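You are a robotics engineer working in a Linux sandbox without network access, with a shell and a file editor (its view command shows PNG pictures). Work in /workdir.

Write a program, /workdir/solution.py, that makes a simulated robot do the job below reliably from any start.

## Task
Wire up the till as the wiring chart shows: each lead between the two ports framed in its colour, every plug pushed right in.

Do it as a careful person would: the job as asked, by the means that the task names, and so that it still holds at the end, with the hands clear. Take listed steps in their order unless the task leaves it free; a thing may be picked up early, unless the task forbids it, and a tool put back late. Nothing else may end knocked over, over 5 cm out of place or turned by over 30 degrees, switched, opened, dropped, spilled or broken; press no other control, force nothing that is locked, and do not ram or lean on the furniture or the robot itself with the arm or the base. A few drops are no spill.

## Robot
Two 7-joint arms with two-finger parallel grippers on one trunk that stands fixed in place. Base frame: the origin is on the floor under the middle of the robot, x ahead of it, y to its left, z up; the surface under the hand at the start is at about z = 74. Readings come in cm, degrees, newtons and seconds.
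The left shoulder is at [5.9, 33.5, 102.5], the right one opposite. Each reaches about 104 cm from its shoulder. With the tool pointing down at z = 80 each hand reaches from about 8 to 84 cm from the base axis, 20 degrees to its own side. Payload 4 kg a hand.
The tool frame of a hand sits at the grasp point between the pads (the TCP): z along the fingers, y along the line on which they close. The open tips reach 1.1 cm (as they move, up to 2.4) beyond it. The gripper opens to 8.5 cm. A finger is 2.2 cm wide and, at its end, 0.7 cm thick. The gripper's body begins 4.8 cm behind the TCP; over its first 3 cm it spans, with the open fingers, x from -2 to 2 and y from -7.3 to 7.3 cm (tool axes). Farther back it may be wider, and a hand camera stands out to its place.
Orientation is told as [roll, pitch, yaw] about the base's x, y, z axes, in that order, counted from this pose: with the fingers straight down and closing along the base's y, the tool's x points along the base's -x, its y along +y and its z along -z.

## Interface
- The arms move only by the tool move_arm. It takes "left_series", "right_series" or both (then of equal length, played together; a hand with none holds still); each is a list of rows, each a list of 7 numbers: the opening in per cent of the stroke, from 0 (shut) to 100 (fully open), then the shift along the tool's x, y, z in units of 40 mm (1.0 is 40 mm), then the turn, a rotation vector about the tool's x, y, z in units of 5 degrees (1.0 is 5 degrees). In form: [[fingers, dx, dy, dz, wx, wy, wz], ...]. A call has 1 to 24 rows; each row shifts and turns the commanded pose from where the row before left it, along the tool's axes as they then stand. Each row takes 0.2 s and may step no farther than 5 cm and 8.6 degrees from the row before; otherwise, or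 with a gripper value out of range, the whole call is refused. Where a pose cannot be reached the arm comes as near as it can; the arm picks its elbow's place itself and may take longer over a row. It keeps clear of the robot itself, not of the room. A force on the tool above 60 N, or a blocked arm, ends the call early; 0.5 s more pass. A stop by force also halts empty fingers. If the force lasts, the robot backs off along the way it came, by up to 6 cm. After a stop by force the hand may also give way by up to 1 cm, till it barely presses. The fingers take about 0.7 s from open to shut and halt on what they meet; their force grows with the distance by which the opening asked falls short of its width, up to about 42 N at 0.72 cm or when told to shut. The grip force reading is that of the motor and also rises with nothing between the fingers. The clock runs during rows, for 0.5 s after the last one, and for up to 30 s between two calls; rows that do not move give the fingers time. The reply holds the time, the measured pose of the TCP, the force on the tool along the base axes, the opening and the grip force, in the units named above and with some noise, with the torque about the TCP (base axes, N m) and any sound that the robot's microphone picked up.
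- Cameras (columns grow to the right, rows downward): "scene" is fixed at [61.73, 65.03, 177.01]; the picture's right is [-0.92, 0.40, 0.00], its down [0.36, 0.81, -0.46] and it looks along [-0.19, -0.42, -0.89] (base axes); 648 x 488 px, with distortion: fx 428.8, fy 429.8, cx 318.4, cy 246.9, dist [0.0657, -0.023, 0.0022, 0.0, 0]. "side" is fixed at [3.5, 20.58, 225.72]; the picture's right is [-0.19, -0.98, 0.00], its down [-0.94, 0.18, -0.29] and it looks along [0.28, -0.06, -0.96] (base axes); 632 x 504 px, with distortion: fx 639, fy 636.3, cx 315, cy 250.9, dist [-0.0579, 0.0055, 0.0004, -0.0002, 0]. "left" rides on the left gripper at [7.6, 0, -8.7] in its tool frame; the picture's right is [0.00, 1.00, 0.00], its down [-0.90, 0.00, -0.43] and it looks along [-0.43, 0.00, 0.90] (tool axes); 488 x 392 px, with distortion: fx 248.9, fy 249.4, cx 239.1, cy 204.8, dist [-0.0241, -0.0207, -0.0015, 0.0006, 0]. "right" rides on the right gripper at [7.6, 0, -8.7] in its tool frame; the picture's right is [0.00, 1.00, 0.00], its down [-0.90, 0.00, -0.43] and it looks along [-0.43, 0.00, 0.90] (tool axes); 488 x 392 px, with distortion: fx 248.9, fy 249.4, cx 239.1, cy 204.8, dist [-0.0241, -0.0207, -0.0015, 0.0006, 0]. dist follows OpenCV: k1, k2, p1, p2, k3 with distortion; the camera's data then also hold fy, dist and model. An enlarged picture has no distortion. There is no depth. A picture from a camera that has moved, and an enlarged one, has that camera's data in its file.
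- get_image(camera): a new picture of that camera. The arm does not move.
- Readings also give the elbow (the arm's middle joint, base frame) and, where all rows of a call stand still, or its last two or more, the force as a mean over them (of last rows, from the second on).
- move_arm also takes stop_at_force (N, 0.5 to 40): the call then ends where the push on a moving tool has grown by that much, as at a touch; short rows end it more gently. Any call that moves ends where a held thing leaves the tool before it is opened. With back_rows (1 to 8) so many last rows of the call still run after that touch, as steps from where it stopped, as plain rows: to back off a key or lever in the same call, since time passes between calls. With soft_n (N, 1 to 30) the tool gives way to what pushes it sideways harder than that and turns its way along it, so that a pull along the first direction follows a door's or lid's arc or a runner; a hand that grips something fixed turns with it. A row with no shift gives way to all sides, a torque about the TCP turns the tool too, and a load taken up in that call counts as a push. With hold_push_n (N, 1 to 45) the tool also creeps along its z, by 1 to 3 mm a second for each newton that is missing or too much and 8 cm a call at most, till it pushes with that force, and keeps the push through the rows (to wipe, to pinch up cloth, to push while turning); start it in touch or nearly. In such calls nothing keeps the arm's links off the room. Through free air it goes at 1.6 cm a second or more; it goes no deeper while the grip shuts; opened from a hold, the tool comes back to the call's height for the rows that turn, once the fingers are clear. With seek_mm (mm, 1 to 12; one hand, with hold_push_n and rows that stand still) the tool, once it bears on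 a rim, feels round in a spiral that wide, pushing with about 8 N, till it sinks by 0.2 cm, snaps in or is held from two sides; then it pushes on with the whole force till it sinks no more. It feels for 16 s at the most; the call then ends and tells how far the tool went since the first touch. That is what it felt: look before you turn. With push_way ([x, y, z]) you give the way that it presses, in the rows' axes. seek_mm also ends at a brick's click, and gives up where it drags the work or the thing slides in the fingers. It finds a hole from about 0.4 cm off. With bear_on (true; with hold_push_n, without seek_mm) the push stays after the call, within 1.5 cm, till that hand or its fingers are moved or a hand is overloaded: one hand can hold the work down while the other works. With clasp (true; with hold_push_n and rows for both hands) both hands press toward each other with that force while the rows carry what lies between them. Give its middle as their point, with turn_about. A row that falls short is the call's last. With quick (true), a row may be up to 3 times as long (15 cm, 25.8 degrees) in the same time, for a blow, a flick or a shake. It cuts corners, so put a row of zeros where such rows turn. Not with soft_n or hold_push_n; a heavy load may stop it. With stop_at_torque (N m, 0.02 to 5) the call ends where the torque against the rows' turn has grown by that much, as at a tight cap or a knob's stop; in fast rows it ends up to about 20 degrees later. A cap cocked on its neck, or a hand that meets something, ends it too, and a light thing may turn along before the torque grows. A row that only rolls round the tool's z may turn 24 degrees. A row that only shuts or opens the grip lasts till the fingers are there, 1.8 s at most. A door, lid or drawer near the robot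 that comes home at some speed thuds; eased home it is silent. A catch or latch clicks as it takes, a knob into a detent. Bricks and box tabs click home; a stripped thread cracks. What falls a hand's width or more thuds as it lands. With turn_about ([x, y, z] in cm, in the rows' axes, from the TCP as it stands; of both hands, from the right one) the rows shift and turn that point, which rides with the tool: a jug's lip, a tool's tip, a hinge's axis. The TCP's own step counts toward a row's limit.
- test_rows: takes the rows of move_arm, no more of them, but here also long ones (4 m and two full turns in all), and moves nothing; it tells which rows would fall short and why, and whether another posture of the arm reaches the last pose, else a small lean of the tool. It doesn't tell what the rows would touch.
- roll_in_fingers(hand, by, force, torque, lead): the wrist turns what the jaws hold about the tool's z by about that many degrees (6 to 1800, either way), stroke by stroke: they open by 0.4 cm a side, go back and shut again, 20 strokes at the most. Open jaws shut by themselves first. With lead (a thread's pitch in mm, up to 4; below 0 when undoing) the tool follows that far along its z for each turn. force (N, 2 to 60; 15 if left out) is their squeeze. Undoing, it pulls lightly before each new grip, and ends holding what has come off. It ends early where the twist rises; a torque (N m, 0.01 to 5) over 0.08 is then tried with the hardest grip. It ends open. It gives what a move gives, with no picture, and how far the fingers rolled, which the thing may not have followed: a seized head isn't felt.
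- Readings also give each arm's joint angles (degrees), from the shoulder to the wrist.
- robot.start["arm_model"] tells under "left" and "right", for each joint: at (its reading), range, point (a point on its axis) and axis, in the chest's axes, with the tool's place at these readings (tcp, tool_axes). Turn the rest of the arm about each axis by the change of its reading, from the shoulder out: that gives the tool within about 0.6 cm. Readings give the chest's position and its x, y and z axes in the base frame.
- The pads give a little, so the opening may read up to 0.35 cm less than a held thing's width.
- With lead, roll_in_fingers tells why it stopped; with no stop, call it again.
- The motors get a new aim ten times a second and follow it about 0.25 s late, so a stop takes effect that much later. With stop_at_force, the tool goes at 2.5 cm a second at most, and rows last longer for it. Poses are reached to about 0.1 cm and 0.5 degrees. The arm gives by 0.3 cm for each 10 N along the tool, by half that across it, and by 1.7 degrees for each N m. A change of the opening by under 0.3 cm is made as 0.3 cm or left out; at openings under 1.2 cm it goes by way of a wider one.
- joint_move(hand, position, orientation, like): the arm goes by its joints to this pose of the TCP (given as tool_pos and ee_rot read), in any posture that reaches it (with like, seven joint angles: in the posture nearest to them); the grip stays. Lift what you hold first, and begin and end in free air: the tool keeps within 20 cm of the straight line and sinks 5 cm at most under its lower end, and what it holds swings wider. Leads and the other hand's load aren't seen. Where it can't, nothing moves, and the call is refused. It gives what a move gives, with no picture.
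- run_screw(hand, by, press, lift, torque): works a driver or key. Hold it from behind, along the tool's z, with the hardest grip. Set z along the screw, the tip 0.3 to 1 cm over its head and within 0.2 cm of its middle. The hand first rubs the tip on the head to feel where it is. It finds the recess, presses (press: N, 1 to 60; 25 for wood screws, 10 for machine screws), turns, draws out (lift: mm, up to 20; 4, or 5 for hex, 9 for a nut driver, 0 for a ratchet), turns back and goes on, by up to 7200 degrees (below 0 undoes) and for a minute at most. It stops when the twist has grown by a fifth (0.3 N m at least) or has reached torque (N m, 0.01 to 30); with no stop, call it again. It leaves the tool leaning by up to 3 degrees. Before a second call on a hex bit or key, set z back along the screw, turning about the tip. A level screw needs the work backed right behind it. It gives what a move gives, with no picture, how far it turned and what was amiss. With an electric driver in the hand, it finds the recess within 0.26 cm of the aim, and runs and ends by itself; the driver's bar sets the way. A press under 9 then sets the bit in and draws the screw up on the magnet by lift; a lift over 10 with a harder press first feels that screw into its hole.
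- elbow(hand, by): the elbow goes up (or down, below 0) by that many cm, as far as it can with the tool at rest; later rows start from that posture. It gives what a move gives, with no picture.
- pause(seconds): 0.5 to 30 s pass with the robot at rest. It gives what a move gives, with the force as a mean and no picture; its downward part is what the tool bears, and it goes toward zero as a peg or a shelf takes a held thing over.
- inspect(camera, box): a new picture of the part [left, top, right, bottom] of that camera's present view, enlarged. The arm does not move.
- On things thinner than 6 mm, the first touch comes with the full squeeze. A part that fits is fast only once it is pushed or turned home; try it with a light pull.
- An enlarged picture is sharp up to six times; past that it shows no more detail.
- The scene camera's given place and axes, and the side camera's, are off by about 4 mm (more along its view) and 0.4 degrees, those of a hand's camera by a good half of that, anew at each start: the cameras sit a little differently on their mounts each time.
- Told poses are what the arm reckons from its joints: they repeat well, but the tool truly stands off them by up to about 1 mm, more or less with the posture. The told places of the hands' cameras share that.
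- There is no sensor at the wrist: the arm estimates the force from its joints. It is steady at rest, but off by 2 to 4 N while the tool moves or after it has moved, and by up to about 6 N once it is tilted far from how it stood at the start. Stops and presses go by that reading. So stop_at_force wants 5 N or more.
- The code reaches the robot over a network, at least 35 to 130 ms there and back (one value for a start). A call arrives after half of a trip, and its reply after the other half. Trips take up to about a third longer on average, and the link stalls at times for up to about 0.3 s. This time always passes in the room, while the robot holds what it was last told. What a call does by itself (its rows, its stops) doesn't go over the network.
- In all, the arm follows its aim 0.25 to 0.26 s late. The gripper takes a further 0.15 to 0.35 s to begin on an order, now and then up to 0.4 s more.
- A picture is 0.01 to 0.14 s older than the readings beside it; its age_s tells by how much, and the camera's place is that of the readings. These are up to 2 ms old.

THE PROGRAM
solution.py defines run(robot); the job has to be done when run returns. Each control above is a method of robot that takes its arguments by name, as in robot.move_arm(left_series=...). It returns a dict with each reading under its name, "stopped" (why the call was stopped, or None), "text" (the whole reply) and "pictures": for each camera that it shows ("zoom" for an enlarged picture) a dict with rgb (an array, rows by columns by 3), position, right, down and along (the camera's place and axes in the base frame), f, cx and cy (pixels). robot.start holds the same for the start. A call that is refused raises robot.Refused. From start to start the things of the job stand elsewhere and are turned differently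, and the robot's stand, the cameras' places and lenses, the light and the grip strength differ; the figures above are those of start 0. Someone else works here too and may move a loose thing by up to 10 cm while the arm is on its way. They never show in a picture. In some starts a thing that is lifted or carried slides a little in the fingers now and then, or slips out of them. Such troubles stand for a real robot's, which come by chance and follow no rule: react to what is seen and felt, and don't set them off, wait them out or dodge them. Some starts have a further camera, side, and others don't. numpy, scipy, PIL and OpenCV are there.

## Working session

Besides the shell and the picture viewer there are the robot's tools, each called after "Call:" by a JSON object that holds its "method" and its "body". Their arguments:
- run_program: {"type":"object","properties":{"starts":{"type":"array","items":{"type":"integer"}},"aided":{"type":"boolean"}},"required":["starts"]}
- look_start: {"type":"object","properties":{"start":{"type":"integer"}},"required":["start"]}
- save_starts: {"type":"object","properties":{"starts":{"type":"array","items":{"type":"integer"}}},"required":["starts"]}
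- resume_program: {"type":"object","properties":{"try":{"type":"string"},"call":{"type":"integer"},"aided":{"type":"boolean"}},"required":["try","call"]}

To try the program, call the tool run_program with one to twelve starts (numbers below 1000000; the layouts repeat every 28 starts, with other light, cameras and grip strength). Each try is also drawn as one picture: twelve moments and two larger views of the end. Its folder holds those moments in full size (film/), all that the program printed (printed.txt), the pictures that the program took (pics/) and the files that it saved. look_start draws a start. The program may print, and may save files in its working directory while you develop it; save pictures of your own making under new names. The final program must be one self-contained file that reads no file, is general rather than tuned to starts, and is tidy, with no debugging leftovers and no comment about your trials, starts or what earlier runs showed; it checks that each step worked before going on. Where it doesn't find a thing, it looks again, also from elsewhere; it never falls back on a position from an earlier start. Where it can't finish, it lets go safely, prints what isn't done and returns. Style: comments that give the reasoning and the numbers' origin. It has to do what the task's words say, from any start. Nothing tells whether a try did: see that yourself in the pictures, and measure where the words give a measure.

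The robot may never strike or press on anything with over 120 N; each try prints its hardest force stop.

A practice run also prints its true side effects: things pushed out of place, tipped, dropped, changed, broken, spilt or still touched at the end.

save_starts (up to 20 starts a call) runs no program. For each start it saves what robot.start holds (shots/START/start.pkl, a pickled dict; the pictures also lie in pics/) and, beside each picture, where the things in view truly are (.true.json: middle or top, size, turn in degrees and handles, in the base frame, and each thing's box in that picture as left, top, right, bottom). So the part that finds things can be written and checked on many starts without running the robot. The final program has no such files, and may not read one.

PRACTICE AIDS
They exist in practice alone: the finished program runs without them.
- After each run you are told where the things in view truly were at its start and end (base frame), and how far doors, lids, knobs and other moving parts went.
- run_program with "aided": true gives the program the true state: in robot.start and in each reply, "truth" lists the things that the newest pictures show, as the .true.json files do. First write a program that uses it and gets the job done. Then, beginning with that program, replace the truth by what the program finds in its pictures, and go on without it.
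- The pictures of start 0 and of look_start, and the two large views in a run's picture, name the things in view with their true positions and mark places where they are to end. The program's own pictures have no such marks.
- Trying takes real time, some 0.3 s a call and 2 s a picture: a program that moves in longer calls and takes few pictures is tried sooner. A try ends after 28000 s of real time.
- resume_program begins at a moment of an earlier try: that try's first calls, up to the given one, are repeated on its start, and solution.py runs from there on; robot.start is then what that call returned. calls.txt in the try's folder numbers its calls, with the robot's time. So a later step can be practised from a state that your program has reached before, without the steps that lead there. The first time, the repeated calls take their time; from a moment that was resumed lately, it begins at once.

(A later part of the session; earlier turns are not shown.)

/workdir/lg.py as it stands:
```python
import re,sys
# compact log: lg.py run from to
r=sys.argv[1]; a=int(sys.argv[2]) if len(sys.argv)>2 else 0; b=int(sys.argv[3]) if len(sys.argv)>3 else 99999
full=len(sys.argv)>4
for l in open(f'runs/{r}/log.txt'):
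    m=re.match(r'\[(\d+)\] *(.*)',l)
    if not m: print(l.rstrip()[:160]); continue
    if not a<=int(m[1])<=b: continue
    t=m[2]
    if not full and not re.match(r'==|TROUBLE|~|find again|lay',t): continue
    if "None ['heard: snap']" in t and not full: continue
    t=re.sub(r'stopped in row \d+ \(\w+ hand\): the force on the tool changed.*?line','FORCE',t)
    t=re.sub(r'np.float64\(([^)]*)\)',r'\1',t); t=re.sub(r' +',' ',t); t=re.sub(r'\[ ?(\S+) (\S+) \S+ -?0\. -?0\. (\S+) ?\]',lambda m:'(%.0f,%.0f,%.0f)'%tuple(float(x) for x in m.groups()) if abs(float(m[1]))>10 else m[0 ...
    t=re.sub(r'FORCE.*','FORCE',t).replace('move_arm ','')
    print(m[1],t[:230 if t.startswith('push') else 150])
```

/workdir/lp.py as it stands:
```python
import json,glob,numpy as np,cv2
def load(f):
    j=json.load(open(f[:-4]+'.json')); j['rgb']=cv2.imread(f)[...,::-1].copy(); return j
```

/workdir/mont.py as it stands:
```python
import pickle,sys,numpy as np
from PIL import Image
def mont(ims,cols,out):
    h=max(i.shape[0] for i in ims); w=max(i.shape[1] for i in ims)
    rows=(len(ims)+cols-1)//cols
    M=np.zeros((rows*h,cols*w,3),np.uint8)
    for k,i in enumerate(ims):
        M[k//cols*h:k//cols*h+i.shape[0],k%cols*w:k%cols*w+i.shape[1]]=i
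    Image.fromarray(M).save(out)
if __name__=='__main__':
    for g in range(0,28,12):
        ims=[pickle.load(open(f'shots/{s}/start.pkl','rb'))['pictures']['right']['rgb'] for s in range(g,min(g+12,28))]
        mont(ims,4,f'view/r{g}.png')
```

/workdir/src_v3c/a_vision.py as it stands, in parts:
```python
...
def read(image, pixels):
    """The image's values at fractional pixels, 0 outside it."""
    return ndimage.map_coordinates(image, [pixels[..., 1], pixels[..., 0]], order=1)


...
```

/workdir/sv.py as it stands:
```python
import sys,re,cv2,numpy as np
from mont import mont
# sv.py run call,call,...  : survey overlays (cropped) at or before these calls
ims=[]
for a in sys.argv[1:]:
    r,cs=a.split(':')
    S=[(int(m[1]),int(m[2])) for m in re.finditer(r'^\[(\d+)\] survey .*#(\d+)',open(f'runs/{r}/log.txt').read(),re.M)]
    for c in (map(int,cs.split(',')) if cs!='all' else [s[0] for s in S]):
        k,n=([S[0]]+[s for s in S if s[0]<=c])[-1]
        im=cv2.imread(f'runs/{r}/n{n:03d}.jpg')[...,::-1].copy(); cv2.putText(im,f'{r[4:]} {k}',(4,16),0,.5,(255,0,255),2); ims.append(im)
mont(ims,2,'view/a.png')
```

```bash
cd /workdir && cat mkheld.py; grep -h "held.*truth" runs/0*/log.txt | grep -v "tilt 0" | grep -v "tilt None" | cut -c1-150 | head -60; ls runs | head -3; ls runs | wc -l
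```

```text
import sys,re,glob,numpy as np,cv2,pickle
for f in 'a_vision b_hand c_bench d_job'.split(): exec(open(f'src/{f}.py').read())
from lp import load
def pics_of(run):
    calls=[int(l.split()[0]) for l in open(f'runs/{run}/calls.txt') if 'inspect' in l or 'get_image' in l]
    pics=sorted((p for p in glob.glob(f'runs/{run}/pics/*.png') if '/000_' not in p),key=lambda p:int(p.split('/')[-1].split('_')[0]))
    return dict(zip(calls[len(calls)-len(pics):],pics))
out=[]
vec=lambda s:np.array(s.split(),float)
for d in sorted(glob.glob('runs/02[012]_*')):
    r=d[5:]; log=open(d+'/log.txt').read(); P=pics_of(r)
    H={}
    for n in ('right','left'):
        v=View(load(f'{d}/pics/000_{n}.png')); m=re.search(r'camera %s \[([^\]]*)\]'%n,log)
        H[n]=(table_colour(v,74),vec(m[1]) if m else np.zeros(3))
    # camera axes in the tool's frame
    last=rel=None
    for l in log.splitlines():
        m=re.match(r"\[(\d+)\] == (\w+) \('(\w+)', (\S+),",l)
        if m: hand,lean=m[3],float(m[4]); rel=None
        m=re.match(r'\[(\d+)\] close (\w+) \[([^\]]*)\]',l)
        if m: last=vec(m[3])
        def view(c):
            pic=load(P[c]); v=View(pic)
            M=np.array([[0,1,0],[-.902,0,-.431],[-.431,0,.902]])
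            pic=dict(pic,position=np.array(pic['position'])+v.axes.T@M@H[hand][1]); pic['rgb']=np.array(pic['rgb'],np.uint8)
            return pic,Tool(pic['position'],Rotation.from_matrix(v.axes.T@M).as_matrix())
        m=re.match(r'\[(\d+)\] grasp (\w+) (\S+) .*dz \S+ \[([^\]]*)\].*#(\d+)',l)
        if m and last is not None:
            pic,cam=view(int(m[1])); col=m[2]; back=float(m[3])
            pose=last.copy(); pose[5]=yaw_of(cam.axes[:,1])-90
            pose=fit_plug(Sight(View(pic),H[hand][0]),col,pose,(0.7,0.5,0,0,0,0.3),(0.25,0.1))[0]
            rel=pose,cam; last=None
            out.append(dict(run=r,n=int(m[5]),kind='grasp',pic=pic,white=H[hand][0],colour=col,pose=pose,back=back,tilt=None,lean=lean))
        m=re.match(r'\[(\d+)\] held .*?(?:truth \[([^\]]*)\] tilt (\d+) .*)?#(\d+)',l)
        if m and rel is not None:
            pic,cam=view(int(m[1]))
            out.append(dict(run=r,n=int(m[4]),kind='held',pic=pic,white=H[hand][0],colour=col,pose=carried(rel[0],rel[1],cam),back=back,tilt=m[3] and int(m[3])-90,tz=m[2] and vec(m[2])[2],lean=lean))
pickle.dump(out,open('/tmp/held.pkl','wb')); print(len(out))
[57] held 1.28 slid [-0.96 -0.02 -0.  ] truth [ 1.74 -0.11  0.1 ] tilt 90 yaw 0.1  #18
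[131] held 1.28 slid [-1.8  -0.11 -0.  ] truth [-0.07 -0.    0.11] tilt 90 yaw -0.1  #28
[208] held 1.80 slid [ 0.02  0.01 -0.  ] truth [0.03 0.03 0.17] tilt 90 yaw 0.2  #36
[250] held 1.67 slid [ 0.07 -0.01  0.  ] truth [0.06 0.02 0.14] tilt 92 yaw -0.1  #43
[292] held 1.72 slid [ 0.06 -0.03  0.  ] truth [ 0.12 -0.03  0.21] tilt 90 yaw 0.2  #50
[343] held 1.21 slid [ 0.03 -0.01  0.  ] truth [ 0.01 -0.02  0.08] tilt 90 yaw 0.0  #57
[388] held 1.21 slid [ 0.04 -0.01 -0.  ] truth [-0.09  0.06  0.14] tilt 90 yaw -0.0  #64
[431] held 1.80 slid [ 0.1   0.02 -0.  ] truth [0.06 0.07 0.08] tilt 93 yaw -0.2  #71
[476] held 1.80 slid [ 0.04  0.02 -0.  ] truth [0.13 0.01 0.1 ] tilt 90 yaw -0.6  #78
[545] held 1.80 slid [ 0.04 -0.01  0.  ] truth [0.01 0.01 0.16] tilt 90 yaw -0.0  #87
[57] held 1.28 slid [-1.78  0.15  0.  ] truth [ 0.11 -0.04 -0.13] tilt 90 yaw -0.0  #18
[92] held 1.28 slid [-0.01 -0.04  0.  ] truth [-0.01 -0.03 -0.07] tilt 90 yaw 0.2  #25
[131] held 1.81 slid [-0.02  0.    0.  ] truth [ 0.01  0.05 -0.04] tilt 90 yaw -0.1  #32
[195] held 1.81 slid [ 0.02  0.02 -0.  ] truth [ 0.02  0.   -0.07] tilt 90 yaw 0.0  #39
[239] held 1.20 slid [ 0.04 -0.03  0.  ] truth [ 0.08  0.03 -0.05] tilt 89 yaw 0.1  #46
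[293] held 1.20 slid [ 0.02  0.03 -0.  ] truth [0.05 0.   0.29] tilt 84 yaw 0.7  #53
[341] held 1.81 slid [0.02 0.01 0.  ] truth [ 0.05 -0.09  0.11] tilt 90 yaw -0.3  #60
[379] held 1.68 slid [0.03 0.03 0.  ] truth [0.12 0.01 0.11] tilt 90 yaw -0.1  #67
[420] held 1.68 slid [0.04 0.   0.  ] truth [ 0.09 -0.02  0.13] tilt 90 yaw 0.4  #74
[463] held 1.81 slid [ 0.02 -0.    0.  ] truth [ 0.05 -0.05  0.13] tilt 90 yaw -0.2  #81
[67] held 1.28 slid [ 0.02  0.03 -0.  ] truth [ 0.12 -0.03 -0.02] tilt 90 yaw 0.5  #18
[112] held 1.28 slid [-0.    0.02  0.  ] truth [0.07 0.04 0.06] tilt 90 yaw -0.1  #25
[158] held 1.80 slid [-0.01 -0.02  0.  ] truth [ 0.12 -0.01  0.03] tilt 90 yaw 0.1  #32
[198] held 1.80 slid [-0.   -0.02  0.  ] truth [-0.04  0.08 -0.  ] tilt 90 yaw -0.3  #39
[237] held 1.21 slid [ 0.03  0.05 -0.  ] truth [0.13 0.03 0.  ] tilt 90 yaw 0.5  #46
[312] held 1.80 slid [ 0.02  0.02 -0.  ] truth [ 0.11 -0.01 -0.  ] tilt 90 yaw 0.6  #55
[358] held 1.21 slid [ 0.04  0.01 -0.  ] truth [ 0.13 -0.04  0.01] tilt 91 yaw 0.4  #62
[420] held 1.80 slid [ 0.08 -0.   -0.  ] truth [0.1  0.06 0.02] tilt 90 yaw 0.2  #71
[462] held 1.68 slid [ 0.05  0.   -0.  ] truth [ 0.15  0.1  -0.07] tilt 90 yaw -0.2  #78
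[505] held 1.68 slid [ 0.05 -0.01  0.  ] truth [ 0.03  0.09 -0.04] tilt 90 yaw -0.1  #85
[67] held 1.27 slid [-1.86  0.3   0.01] truth [ 1.66 -0.21 -0.05] tilt 92 yaw -0.4  #20
[142] held 1.80 slid [-0.03 -0.02  0.  ] truth [0.05 0.01 0.  ] tilt 90 yaw -0.3  #30
[187] held 1.80 slid [ 0.03  0.04 -0.  ] truth [ 0.2   0.04 -0.03] tilt 90 yaw 0.3  #37
[256] held 1.33 slid [-1.8  -0.16  0.01] truth [ 0.08  0.04 -0.09] tilt 90 yaw -0.3  #47
[307] held 1.21 slid [ 0.05  0.01 -0.  ] truth [0.09 0.04 0.02] tilt 90 yaw 0.1  #54
[359] held 1.21 slid [ 0.02 -0.01 -0.  ] truth [ 0.08 -0.04 -0.09] tilt 94 yaw -0.1  #61
[401] held 1.67 slid [ 0.01 -0.03 -0.  ] truth [ 0.12 -0.07 -0.03] tilt 90 yaw -0.6  #68
[490] held 1.80 slid [ 0.04 -0.01 -0.  ] truth [ 0.14 -0.06  0.02] tilt 90 yaw 0.3  #81
[530] held 1.67 slid [ 0.04  0.02 -0.  ] truth [ 0.16 -0.01 -0.07] tilt 90 yaw -0.1  #88
[577] held 1.80 slid [-0.   -0.01 -0.  ] truth [ 0.13 -0.1   0.01] tilt 90 yaw 0.4  #95
[62] held 1.28 slid [-1.18  0.04  0.  ] truth [ 1.83  0.14 -0.  ] tilt 90 yaw -0.1  #20
[88] held 1.80 slid [ 0.02 -0.01 -0.  ] truth [-0.01 -0.06  0.08] tilt 90 yaw -0.1  #25
[189] held 1.80 slid [ 0.02 -0.01  0.  ] truth [ 0.01 -0.03  0.1 ] tilt 90 yaw -0.2  #37
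[230] held 1.80 slid [ 0. -0.  0.] truth [0.22 0.06 0.03] tilt 90 yaw -0.4  #44
[270] held 1.28 slid [-1.5   0.23 -0.01] truth [ 2.01 -0.08  0.08] tilt 90 yaw -0.3  #51
[387] held 1.67 slid [-0.01 -0.01 -0.  ] truth [-0.   -0.05  0.07] tilt 90 yaw 0.1  #67
[431] held 1.67 slid [ 0.03 -0.03  0.  ] truth [ 0.09 -0.07  0.06] tilt 90 yaw -0.1  #74
[507] held 1.21 slid [ 0.03 -0.01 -0.  ] truth [ 0.35 -0.03  0.03] tilt 90 yaw -0.3  #85
[575] held 1.80 slid [ 0.04 -0.01 -0.  ] truth [0.27 0.08 0.06] tilt 90 yaw 0.1  #94
[620] held 1.21 slid [0.03 0.   0.  ] truth [ 0.21 -0.01 -0.03] tilt 90 yaw 0.1  #101
[55] held 1.27 slid [ 1.8 -0.1 -0. ] truth [ 1.86 -0.11  0.01] tilt 90 yaw 0.3  #18
[100] held 1.67 slid [ 0.04  0.03 -0.  ] truth [ 0.08 -0.01  0.01] tilt 90 yaw -0.2  #25
[143] held 1.80 slid [-0.01 -0.02 -0.  ] truth [ 0.12 -0.08  0.05] tilt 90 yaw -0.1  #32
[182] held 1.80 slid [ 0.   -0.02 -0.  ] truth [ 0.12 -0.02 -0.02] tilt 90 yaw 0.2  #39
[220] held 1.27 slid [ 0.01  0.01 -0.  ] truth [0.06 0.01 0.07] tilt 90 yaw 0.2  #46
[265] held 1.80 slid [ 0.03 -0.02 -0.  ] truth [ 0.11 -0.05 -0.05] tilt 90 yaw 0.4  #53
[313] held 1.80 slid [-0.07  0.02  0.  ] truth [ 0.19 -0.05 -0.13] tilt 90 yaw -0.0  #60
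[354] held 1.21 slid [ 0.06  0.06 -0.  ] truth [ 0.16  0.02 -0.01] tilt 90 yaw 0.1  #67
[403] held 1.21 slid [ 0.05 -0.01 -0.  ] truth [ 0.12 -0.06  0.03] tilt 90 yaw 0.2  #74
[443] held 1.67 slid [-0.01  0.01 -0.  ] truth [ 0.24  0.   -0.22] tilt 95 yaw -0.1  #81
003_start0
004_start0
005_start0
73
```

```bash
cd /workdir && cat > t10.py <<'E'
import re,glob,numpy as np
R=[]
for f in sorted(glob.glob('runs/0*/log.txt')):
    L=[]
    for l in open(f):
        m=re.search(r'held (\S+) slid \[([^\]]*)\] truth \[([^\]]*)\] tilt (\d+)',l)
        if m: L.append((float(m[1]),np.array(m[2].split(),float),np.array(m[3].split(),float),int(m[4])-90))
    lv=[t[2] for t in L if t[3]==0]
    if not lv: continue
    b=np.median(lv,0)
    R+=[(t[3],t[0],t[1][0],*(t[2]-b)[[0,2]],f[5:-8]) for t in L if abs(t[3])>=3]
for r in sorted(R): print('%3d gap %.2f slid %.2f  dx %.2f dz %.2f  lever %.1f %s'%(*r[:5],-r[4]/np.sin(np.radians(r[0])),r[5]))
E
python t10.py
```

```text
-12 gap 1.27 slid 0.05  dx -0.12 dz 0.31  lever 1.5 020_start25
-10 gap 1.28 slid 0.02  dx -0.03 dz 0.22  lever 1.2 020_start21
 -6 gap 1.20 slid 0.02  dx 0.00 dz 0.26  lever 2.4 020_start10
 -4 gap 1.20 slid 0.04  dx -0.06 dz 0.03  lever 0.4 020_start25
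 -4 gap 1.20 slid 0.05  dx 0.11 dz 0.05  lever 0.6 020_start21
 -4 gap 1.27 slid -1.79  dx -0.08 dz 0.11  lever 1.6 020_start25
 -3 gap 1.68 slid -0.00  dx -0.25 dz 0.05  lever 1.0 020_start22
 -3 gap 1.80 slid 0.16  dx -0.04 dz 0.15  lever 2.9 020_start5
  3 gap 1.79 slid 0.06  dx 0.04 dz -0.08  lever 1.5 020_start25
  3 gap 1.79 slid 0.08  dx 0.05 dz -0.03  lever 0.5 020_start3
  3 gap 1.80 slid 0.10  dx 0.04 dz -0.04  lever 0.9 020_start1
  4 gap 1.21 slid 0.02  dx -0.04 dz -0.07  lever 1.1 020_start12
  4 gap 1.27 slid -1.80  dx -0.12 dz -0.04  lever 0.6 020_start3
  5 gap 1.67 slid -0.01  dx 0.12 dz -0.23  lever 2.6 020_start17
```

```bash
cd /workdir && cat ed.py exp.sh && python lg.py 022_start23 60 330 | cut -c1-210; ls runs/022_start23/*.pkl
```

```text
def sub(path, old, new, count=1):
    s = open(path).read()
    assert s.count(old) >= 1, (path, old[:60])
    assert count != 1 or s.count(old) == 1, ('many', old[:60])
    open(path, 'w').write(s.replace(old, new))
def cut(path, start, end, new):
    s = open(path).read()
    i = s.index(start); j = s.index(end, i)
    open(path, 'w').write(s[:i] + new + s[j:])
A, B, C, D, Z = ('src/%s.py' % n for n in ('a_vision', 'b_hand', 'c_bench', 'd_job', 'z_dev'))
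#!/bin/sh
# exp.sh STATE.pkl [experiment.py]: solution.py for resume_program
python - "$1" <<'PY'
import sys,base64
s=''.join(open('src/'+f).read() for f in ('a_vision.py','b_hand.py','c_bench.py','d_job.py','z_dev.py'))
s=s.replace("RESUME = None","RESUME = %r"%base64.b64encode(open(sys.argv[1],'rb').read()))
open('solution.py','w').write(s)
PY
[ -n "$2" ] && cat "$2" >> solution.py
python -c "import solution"
90 == white ('right', -12.0, True) (45,-13,48) (61,-6,0) 
129 == green ('right', -12.0, True) (57,-18,6) (62,-16,-0) 
171 == green ('right', -12.0, True) (56,-8,12) (61,5,-0) 
188 ~ FORCE
189 ~ FORCE
194 TROUBLE the right arm stopped: FORCE
200 == drag green (56,-8,6) hidden False hooks {} grips 6 first True 
213 ~ FORCE
214 ~ FORCE
217 TROUBLE the right arm stopped: FORCE
223 == doubtful white (61,-6,-0) True 
235 find again white [array([ 53.03, -3.93, 77.89, 0. , 0. , -18. ])] 
239 == mend white False True 
259 == green ('right', -12.0, True) (49,-6,18) (60,5,-0) 
276 ~ FORCE
277 ~ FORCE
282 TROUBLE the right arm stopped: FORCE
288 == drag green (50,-4,30) hidden False hooks {} grips 12 first True 
314 == green ('right', -12.0, True) (39,-7,84) (60,5,-0) 
runs/022_start23/state0036.pkl
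runs/022_start23/state0083.pkl
runs/022_start23/state0122.pkl
runs/022_start23/state0162.pkl
runs/022_start23/state0194.pkl
runs/022_start23/state0217.pkl
runs/022_start23/state0282.pkl
runs/022_start23/state0305.pkl
runs/022_start23/state0361.pkl
runs/022_start23/state0403.pkl
runs/022_start23/state0452.pkl
runs/022_start23/state0485.pkl
runs/022_start23/state0532.pkl
runs/022_start23/state0557.pkl
runs/022_start23/state0605.pkl
runs/022_start23/state0652.pkl
runs/022_start23/state0686.pkl
runs/022_start23/state0734.pkl
runs/022_start23/state0782.pkl
runs/022_start23/state0816.pkl
runs/022_start23/state0862.pkl
runs/022_start23/state0896.pkl
runs/022_start23/state0940.pkl
runs/022_start23/state0974.pkl
runs/022_start23/state1009.pkl
runs/022_start23/state1062.pkl
runs/022_start23/state1086.pkl
runs/022_start23/state1135.pkl
runs/022_start23/state1177.pkl
runs/022_start23/state1203.pkl
runs/022_start23/state1232.pkl
runs/022_start23/state1293.pkl
runs/022_start23/state1325.pkl
runs/022_start23/state1351.pkl
runs/022_start23/state1374.pkl
runs/022_start23/state1402.pkl
```

```bash
cd /workdir && awk -F'[][]' '$2>=160 && $2<=200' runs/022_start23/log.txt | cut -c1-230; sed -n 160,196p runs/022_start23/calls.txt | cut -c1-100 | head -40; python sv.py 022_start23:168,200
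```

```text
[162] seat port 0 [ 0.23  0.    0.    0.    0.   -0.09] 0.79  #34
[162] seat plug [0.07 0.03 0.   0.   0.   0.02] 0.99  #35
[168] survey 2 g(56,-8,12|1.0|46) r(53,1,-24|1.2|48) r(57,10,-18|1.2|48) y(48,16,6|1.2|47) y(46,25,-6|1.0|47) b(51,34,24|1.1|48) b(47,43,30|1.1|48)  #36
[168] costs r1:9.3y r10:35.3y g-8:3.1wb b34:7.4y b43:25.0y y16:20.0rb y25:10.9rb 
[171] == green ('right', -12.0, True) [55.77 -8.16 74.44  0.    0.   12.  ] [60.56  4.68 77.89  0.    0.   -0.06] 
[176] close green [55.56 -8.19 74.44  0.    0.    8.81] 0.49 moved 0.21 3.19 [np.float64(0.14), np.float64(0.154), np.float64(0.126), np.float64(0.162)]  #37
[185] grasp green 2.60 -0.60 gap 1.79 [0.9 0.5 2.4] dz -0.00 [ 0.03  0.03 -0.03] covered 0.000  #38
[188]    ~ move_arm stopped in row 7 (right hand): the force on the tool changed by as much as was asked; the commanded pose now lies on the row's line, as far along as the tool got [] 
[189]    ~ move_arm stopped in row 2 (right hand): the force on the tool changed by as much as was asked; the commanded pose now lies on the row's line, as far along as the tool got [] 
[194] TROUBLE the right arm stopped: stopped in row 2 (right hand): the force on the tool changed by as much as was asked; the commanded pose now lies on the row's line, as far along as the tool got 
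[200] survey 2 g(56,-8,6|1.1|46) r(53,1,-24|1.2|48) r(57,10,-18|1.2|48) y(48,16,6|1.2|47) y(47,25,-6|1.0|47) b(51,34,24|1.1|48) b(47,43,30|1.1|48)  #39
[200] costs r1:9.3y r10:35.3y g-8:3.6wb b34:7.4y b43:25.0y y16:20.0rb y25:10.9rb 
[200] == drag green [55.65 -7.72 74.44  0.    0.    6.  ] hidden False hooks {} grips 6 first True 
160 201.3 s test_rows
161 202.1 s move_arm
162 202.3 s inspect
163 202.6 s test_rows
164 204.8 s move_arm
165 204.9 s inspect
166 205.4 s test_rows
167 206.4 s move_arm
168 206.5 s inspect
169 208.5 s test_rows
170 209.7 s move_arm
171 209.9 s test_rows
172 210.7 s move_arm
173 210.8 s test_rows
174 212.6 s move_arm
175 215.3 s move_arm
176 215.5 s inspect
177 217.1 s move_arm
178 218.0 s move_arm
179 220.9 s move_arm
180 221.8 s move_arm
181 223.0 s move_arm
182 223.9 s move_arm
183 225.0 s move_arm
184 226.4 s move_arm
185 226.5 s inspect
186 228.9 s move_arm
187 233.0 s move_arm
188 238.2 s move_arm
189 239.6 s move_arm
190 244.1 s move_arm
191 249.3 s move_arm
192 250.3 s move_arm
193 252.0 s move_arm
194 253.5 s move_arm
195 253.6 s test_rows
196 256.0 s move_arm
```

View /workdir/view/a.png

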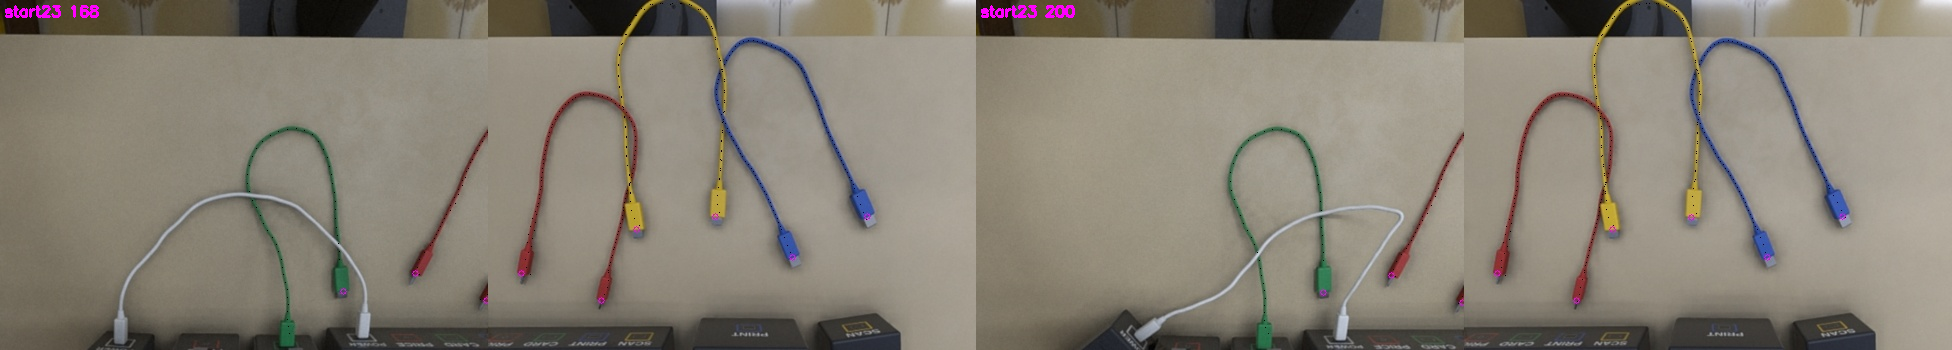

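```bash
cd /workdir && cat > t11.py <<'E'
import re,glob,numpy as np,pickle,sys
vec=lambda s:np.array(s.split(),float)
for d in sorted(glob.glob('runs/02[012]_*')):
    L=open(d+'/log.txt').read().splitlines()
    states={int(f[-8:-4]):f for f in glob.glob(d+'/state*.pkl')}
    for i,l in enumerate(L):
        if ' costs ' in l: costs=l; cc=int(re.match(r'\[(\d+)',l)[1])
        m=re.match(r"\[(\d+)\] == (\w+) \('\w+', \S+ True\) \[([^\]]*)\] \[([^\]]*)\]",l)
        if not m: continue
        st=pickle.load(open(states[max(k for k in states if k<=cc)],'rb'))['ports'] if states else None
        if not st: continue
        col,p,q=m[2],vec(m[3]),vec(m[4])
        ent=[e for e in re.findall(r'(\w)(-?\d+):(\S+?)([wrgby]*)(?= )',costs+' ') if e[0]==col[0] and abs(int(e[1])-p[1])<1]
        if not ent: continue
        for c in ent[0][3]:
            P=[s for s in st if s['colour'][0]==c]; n=sum(s['seated'] for s in P)
            need=sum(np.hypot(q[1]-s['first'][1],8.7) for s in P)
            if n==2 and need>40:
                j=next((k for k in range(i+1,len(L)) if ' costs ' in L[k]),len(L))
                seg='\n'.join(L[i:j])
                print(d[5:],cc,col,'under',c,'need %.0f'%need,'from %.0f to %.0f'%(p[1]-P[0]['first'][1],q[1]-P[0]['first'][1]),'grasp' if 'grasp' in seg else '','TROUBLE' if 'TROUBLE' in seg else '','DOUBT' if 'doubtful' in seg else '','snap' if 'snap' in seg else '')
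E
python t11.py
```

```text
020_start1 525 yellow under g need 96 from 43 to 57 grasp   snap
020_start1 525 yellow under b need 50 from 18 to 32 grasp   snap
020_start1 568 white under r need 48 from -10 to -10    
020_start1 568 white under g need 62 from -20 to -20    
020_start1 602 white under r need 48 from -6 to -10    
020_start1 602 white under g need 62 from -16 to -20    
020_start1 633 white under r need 48 from -1 to -10    
020_start1 633 white under g need 62 from -11 to -20    
020_start1 665 white under r need 48 from 3 to -10    
020_start1 665 white under g need 62 from -7 to -20    
020_start1 700 white under r need 48 from 8 to -10  TROUBLE  
020_start1 700 white under g need 62 from -2 to -20  TROUBLE  
020_start10 173 green under w need 55 from 26 to 40 grasp   snap
020_start10 448 yellow under b need 49 from 14 to 32 grasp   snap
020_start11 446 blue under y need 42 from 20 to -5 grasp   snap
020_start12 290 red under g need 45 from 15 to -10 grasp   snap
020_start12 451 white under r need 49 from -11 to -10  TROUBLE  
020_start12 557 yellow under b need 45 from 17 to 29 grasp   snap
020_start12 671 white under r need 49 from -12 to -10  TROUBLE  
020_start12 755 white under r need 49 from -12 to -10  TROUBLE  
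020_start12 799 white under r need 49 from -12 to -10  TROUBLE  
020_start14 367 blue under y need 41 from 21 to -5 grasp   snap
020_start14 645 white under r need 50 from -13 to -10  TROUBLE  
020_start14 733 white under r need 50 from -11 to -10    
020_start14 785 white under r need 50 from -8 to -10    
020_start14 840 white under r need 50 from -3 to -10    
020_start14 893 white under r need 50 from 1 to -10    
020_start17 337 red under y need 109 from -5 to -41 grasp   snap
020_start17 428 blue under y need 41 from 3 to -5 grasp   snap
020_start2 346 blue under y need 41 from 6 to -5 grasp   snap
020_start2 387 red under g need 45 from 15 to -10 grasp   snap
020_start21 437 yellow under r need 109 from 41 to 66 grasp   snap
020_start21 521 green under w need 56 from 45 to 41 grasp   snap
020_start21 521 green under r need 42 from 34 to 31 grasp   snap
020_start22 371 blue under y need 43 from 5 to -6 grasp   snap
020_start22 501 red under g need 45 from 15 to -11 grasp   snap
020_start22 607 white under r need 49 from -12 to -10  TROUBLE  
020_start22 607 white under g need 63 from -23 to -20  TROUBLE  
020_start22 654 white under r need 49 from -13 to -10  TROUBLE  
020_start22 654 white under g need 63 from -23 to -20  TROUBLE  
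020_start22 700 white under r need 49 from -13 to -10  TROUBLE  
020_start22 700 white under g need 63 from -23 to -20  TROUBLE  
020_start22 780 white under r need 49 from -9 to -10  TROUBLE  
020_start22 780 white under g need 63 from -20 to -20  TROUBLE  
020_start25 321 red under g need 44 from 16 to -10 grasp   snap
020_start25 506 yellow under b need 48 from 6 to 31 grasp   snap
020_start25 613 white under r need 49 from -10 to -10    
020_start25 667 white under r need 49 from -8 to -10    
020_start25 718 white under r need 49 from -6 to -10    
020_start25 873 white under r need 49 from 2 to -10    
020_start5 197 blue under y need 41 from 21 to -5 grasp   snap
020_start5 370 green under r need 42 from 10 to 31 grasp   snap
021_start1 704 yellow under b need 50 from 40 to 32 grasp   snap
021_start12 212 red under g need 45 from 15 to -10 grasp   snap
021_start12 446 yellow under b need 45 from 17 to 29 grasp   snap
021_start13 495 red under b need 91 from -2 to -36 grasp   snap
021_start13 495 red under y need 110 from -8 to -41 grasp   snap
021_start14 272 blue under y need 41 from 22 to -5 grasp   snap
021_start14 482 green under w need 56 from 40 to 41 grasp   snap
021_start16 301 red under g need 46 from 13 to -11 grasp   snap
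021_start16 447 blue under y need 42 from 20 to -6 grasp   snap
021_start18 354 blue under y need 42 from 20 to -5 grasp   snap
021_start18 432 green under b need 72 from -29 to -26 grasp   snap
021_start18 472 green under r need 42 from 15 to 30 grasp   snap
021_start18 534 white under r need 49 from -2 to -10 grasp   snap
021_start18 534 white under g need 62 from -12 to -19 grasp   snap
021_start21 886 green under w need 56 from 23 to 41 grasp   snap
021_start21 1355 yellow under b need 47 from 9 to 30 grasp   snap
021_start22 297 blue under y need 43 from 6 to -6 grasp   snap
021_start22 386 red under g need 45 from 15 to -11 grasp   snap
021_start25 209 green under w need 55 from 30 to 40 grasp   snap
021_start25 642 blue under y need 42 from 24 to -6 grasp   snap
021_start7 248 red under g need 45 from 15 to -10 grasp   snap
021_start7 401 blue under y need 42 from 18 to -5 grasp   snap
021_start8 340 green under w need 55 from 23 to 40 grasp TROUBLE DOUBT 
021_start8 340 green under r need 42 from 14 to 31 grasp TROUBLE DOUBT 
021_start8 436 blue under y need 43 from 17 to -5 grasp TROUBLE DOUBT 
021_start8 515 green under w need 55 from 24 to 40 grasp   snap
021_start8 515 green under r need 42 from 15 to 30 grasp   snap
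021_start8 649 blue under y need 43 from -1 to -6  TROUBLE  
021_start8 700 blue under y need 43 from 4 to -6 grasp   snap
022_start0 433 blue under y need 43 from 18 to -6 grasp  DOUBT snap
022_start1 470 yellow under g need 96 from 46 to 57 grasp   snap
022_start1 470 yellow under b need 50 from 20 to 32 grasp   snap
022_start15 348 green under w need 55 from 33 to 40 grasp   
022_start15 348 green under r need 42 from 24 to 31 grasp   
022_start15 523 blue under y need 43 from 22 to -6 grasp TROUBLE DOUBT snap
022_start19 170 blue under y need 42 from 13 to -6 grasp   snap
022_start19 405 red under g need 44 from 23 to -10 grasp   snap
022_start20 217 red under g need 45 from 16 to -10 grasp   snap
022_start20 464 yellow under b need 49 from 18 to 32 grasp   snap
022_start23 168 green under w need 55 from 27 to 40 grasp TROUBLE  
022_start23 256 green under w need 55 from 30 to 40 grasp TROUBLE  
022_start23 311 green under w need 55 from 29 to 40 grasp   snap
022_start23 458 red under g need 44 from 16 to -10 grasp TROUBLE  
022_start23 458 red under b need 92 from -10 to -36 grasp TROUBLE  
022_start23 491 yellow under w need 127 from 59 to 77 grasp   snap
022_start23 491 yellow under g need 97 from 40 to 58 grasp   snap
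022_start23 808 yellow under w need 76 from -17 to 51    
022_start23 1001 yellow under w need 76 from -17 to 51    
022_start23 1183 red under g need 44 from 12 to -10 grasp TROUBLE  
022_start23 1299 red under g need 44 from 15 to -10  TROUBLE  
022_start23 1331 red under g need 44 from 6 to -10 grasp TROUBLE  
022_start24 389 yellow under b need 49 from 14 to 31 grasp   snap
022_start26 319 blue under y need 43 from 20 to -6 grasp   snap
022_start26 464 green under w need 55 from 39 to 40 grasp   snap
022_start27 220 red under g need 45 from 15 to -10 grasp   snap
022_start27 425 yellow under b need 50 from 2 to 32 grasp   snap
022_start4 306 red under g need 44 from 16 to -10 grasp   snap
022_start4 423 blue under y need 43 from 17 to -6 grasp TROUBLE  
022_start6 256 blue under y need 42 from 15 to -5 grasp   snap
022_start6 366 green under r need 42 from 21 to 30 grasp  DOUBT snap
```

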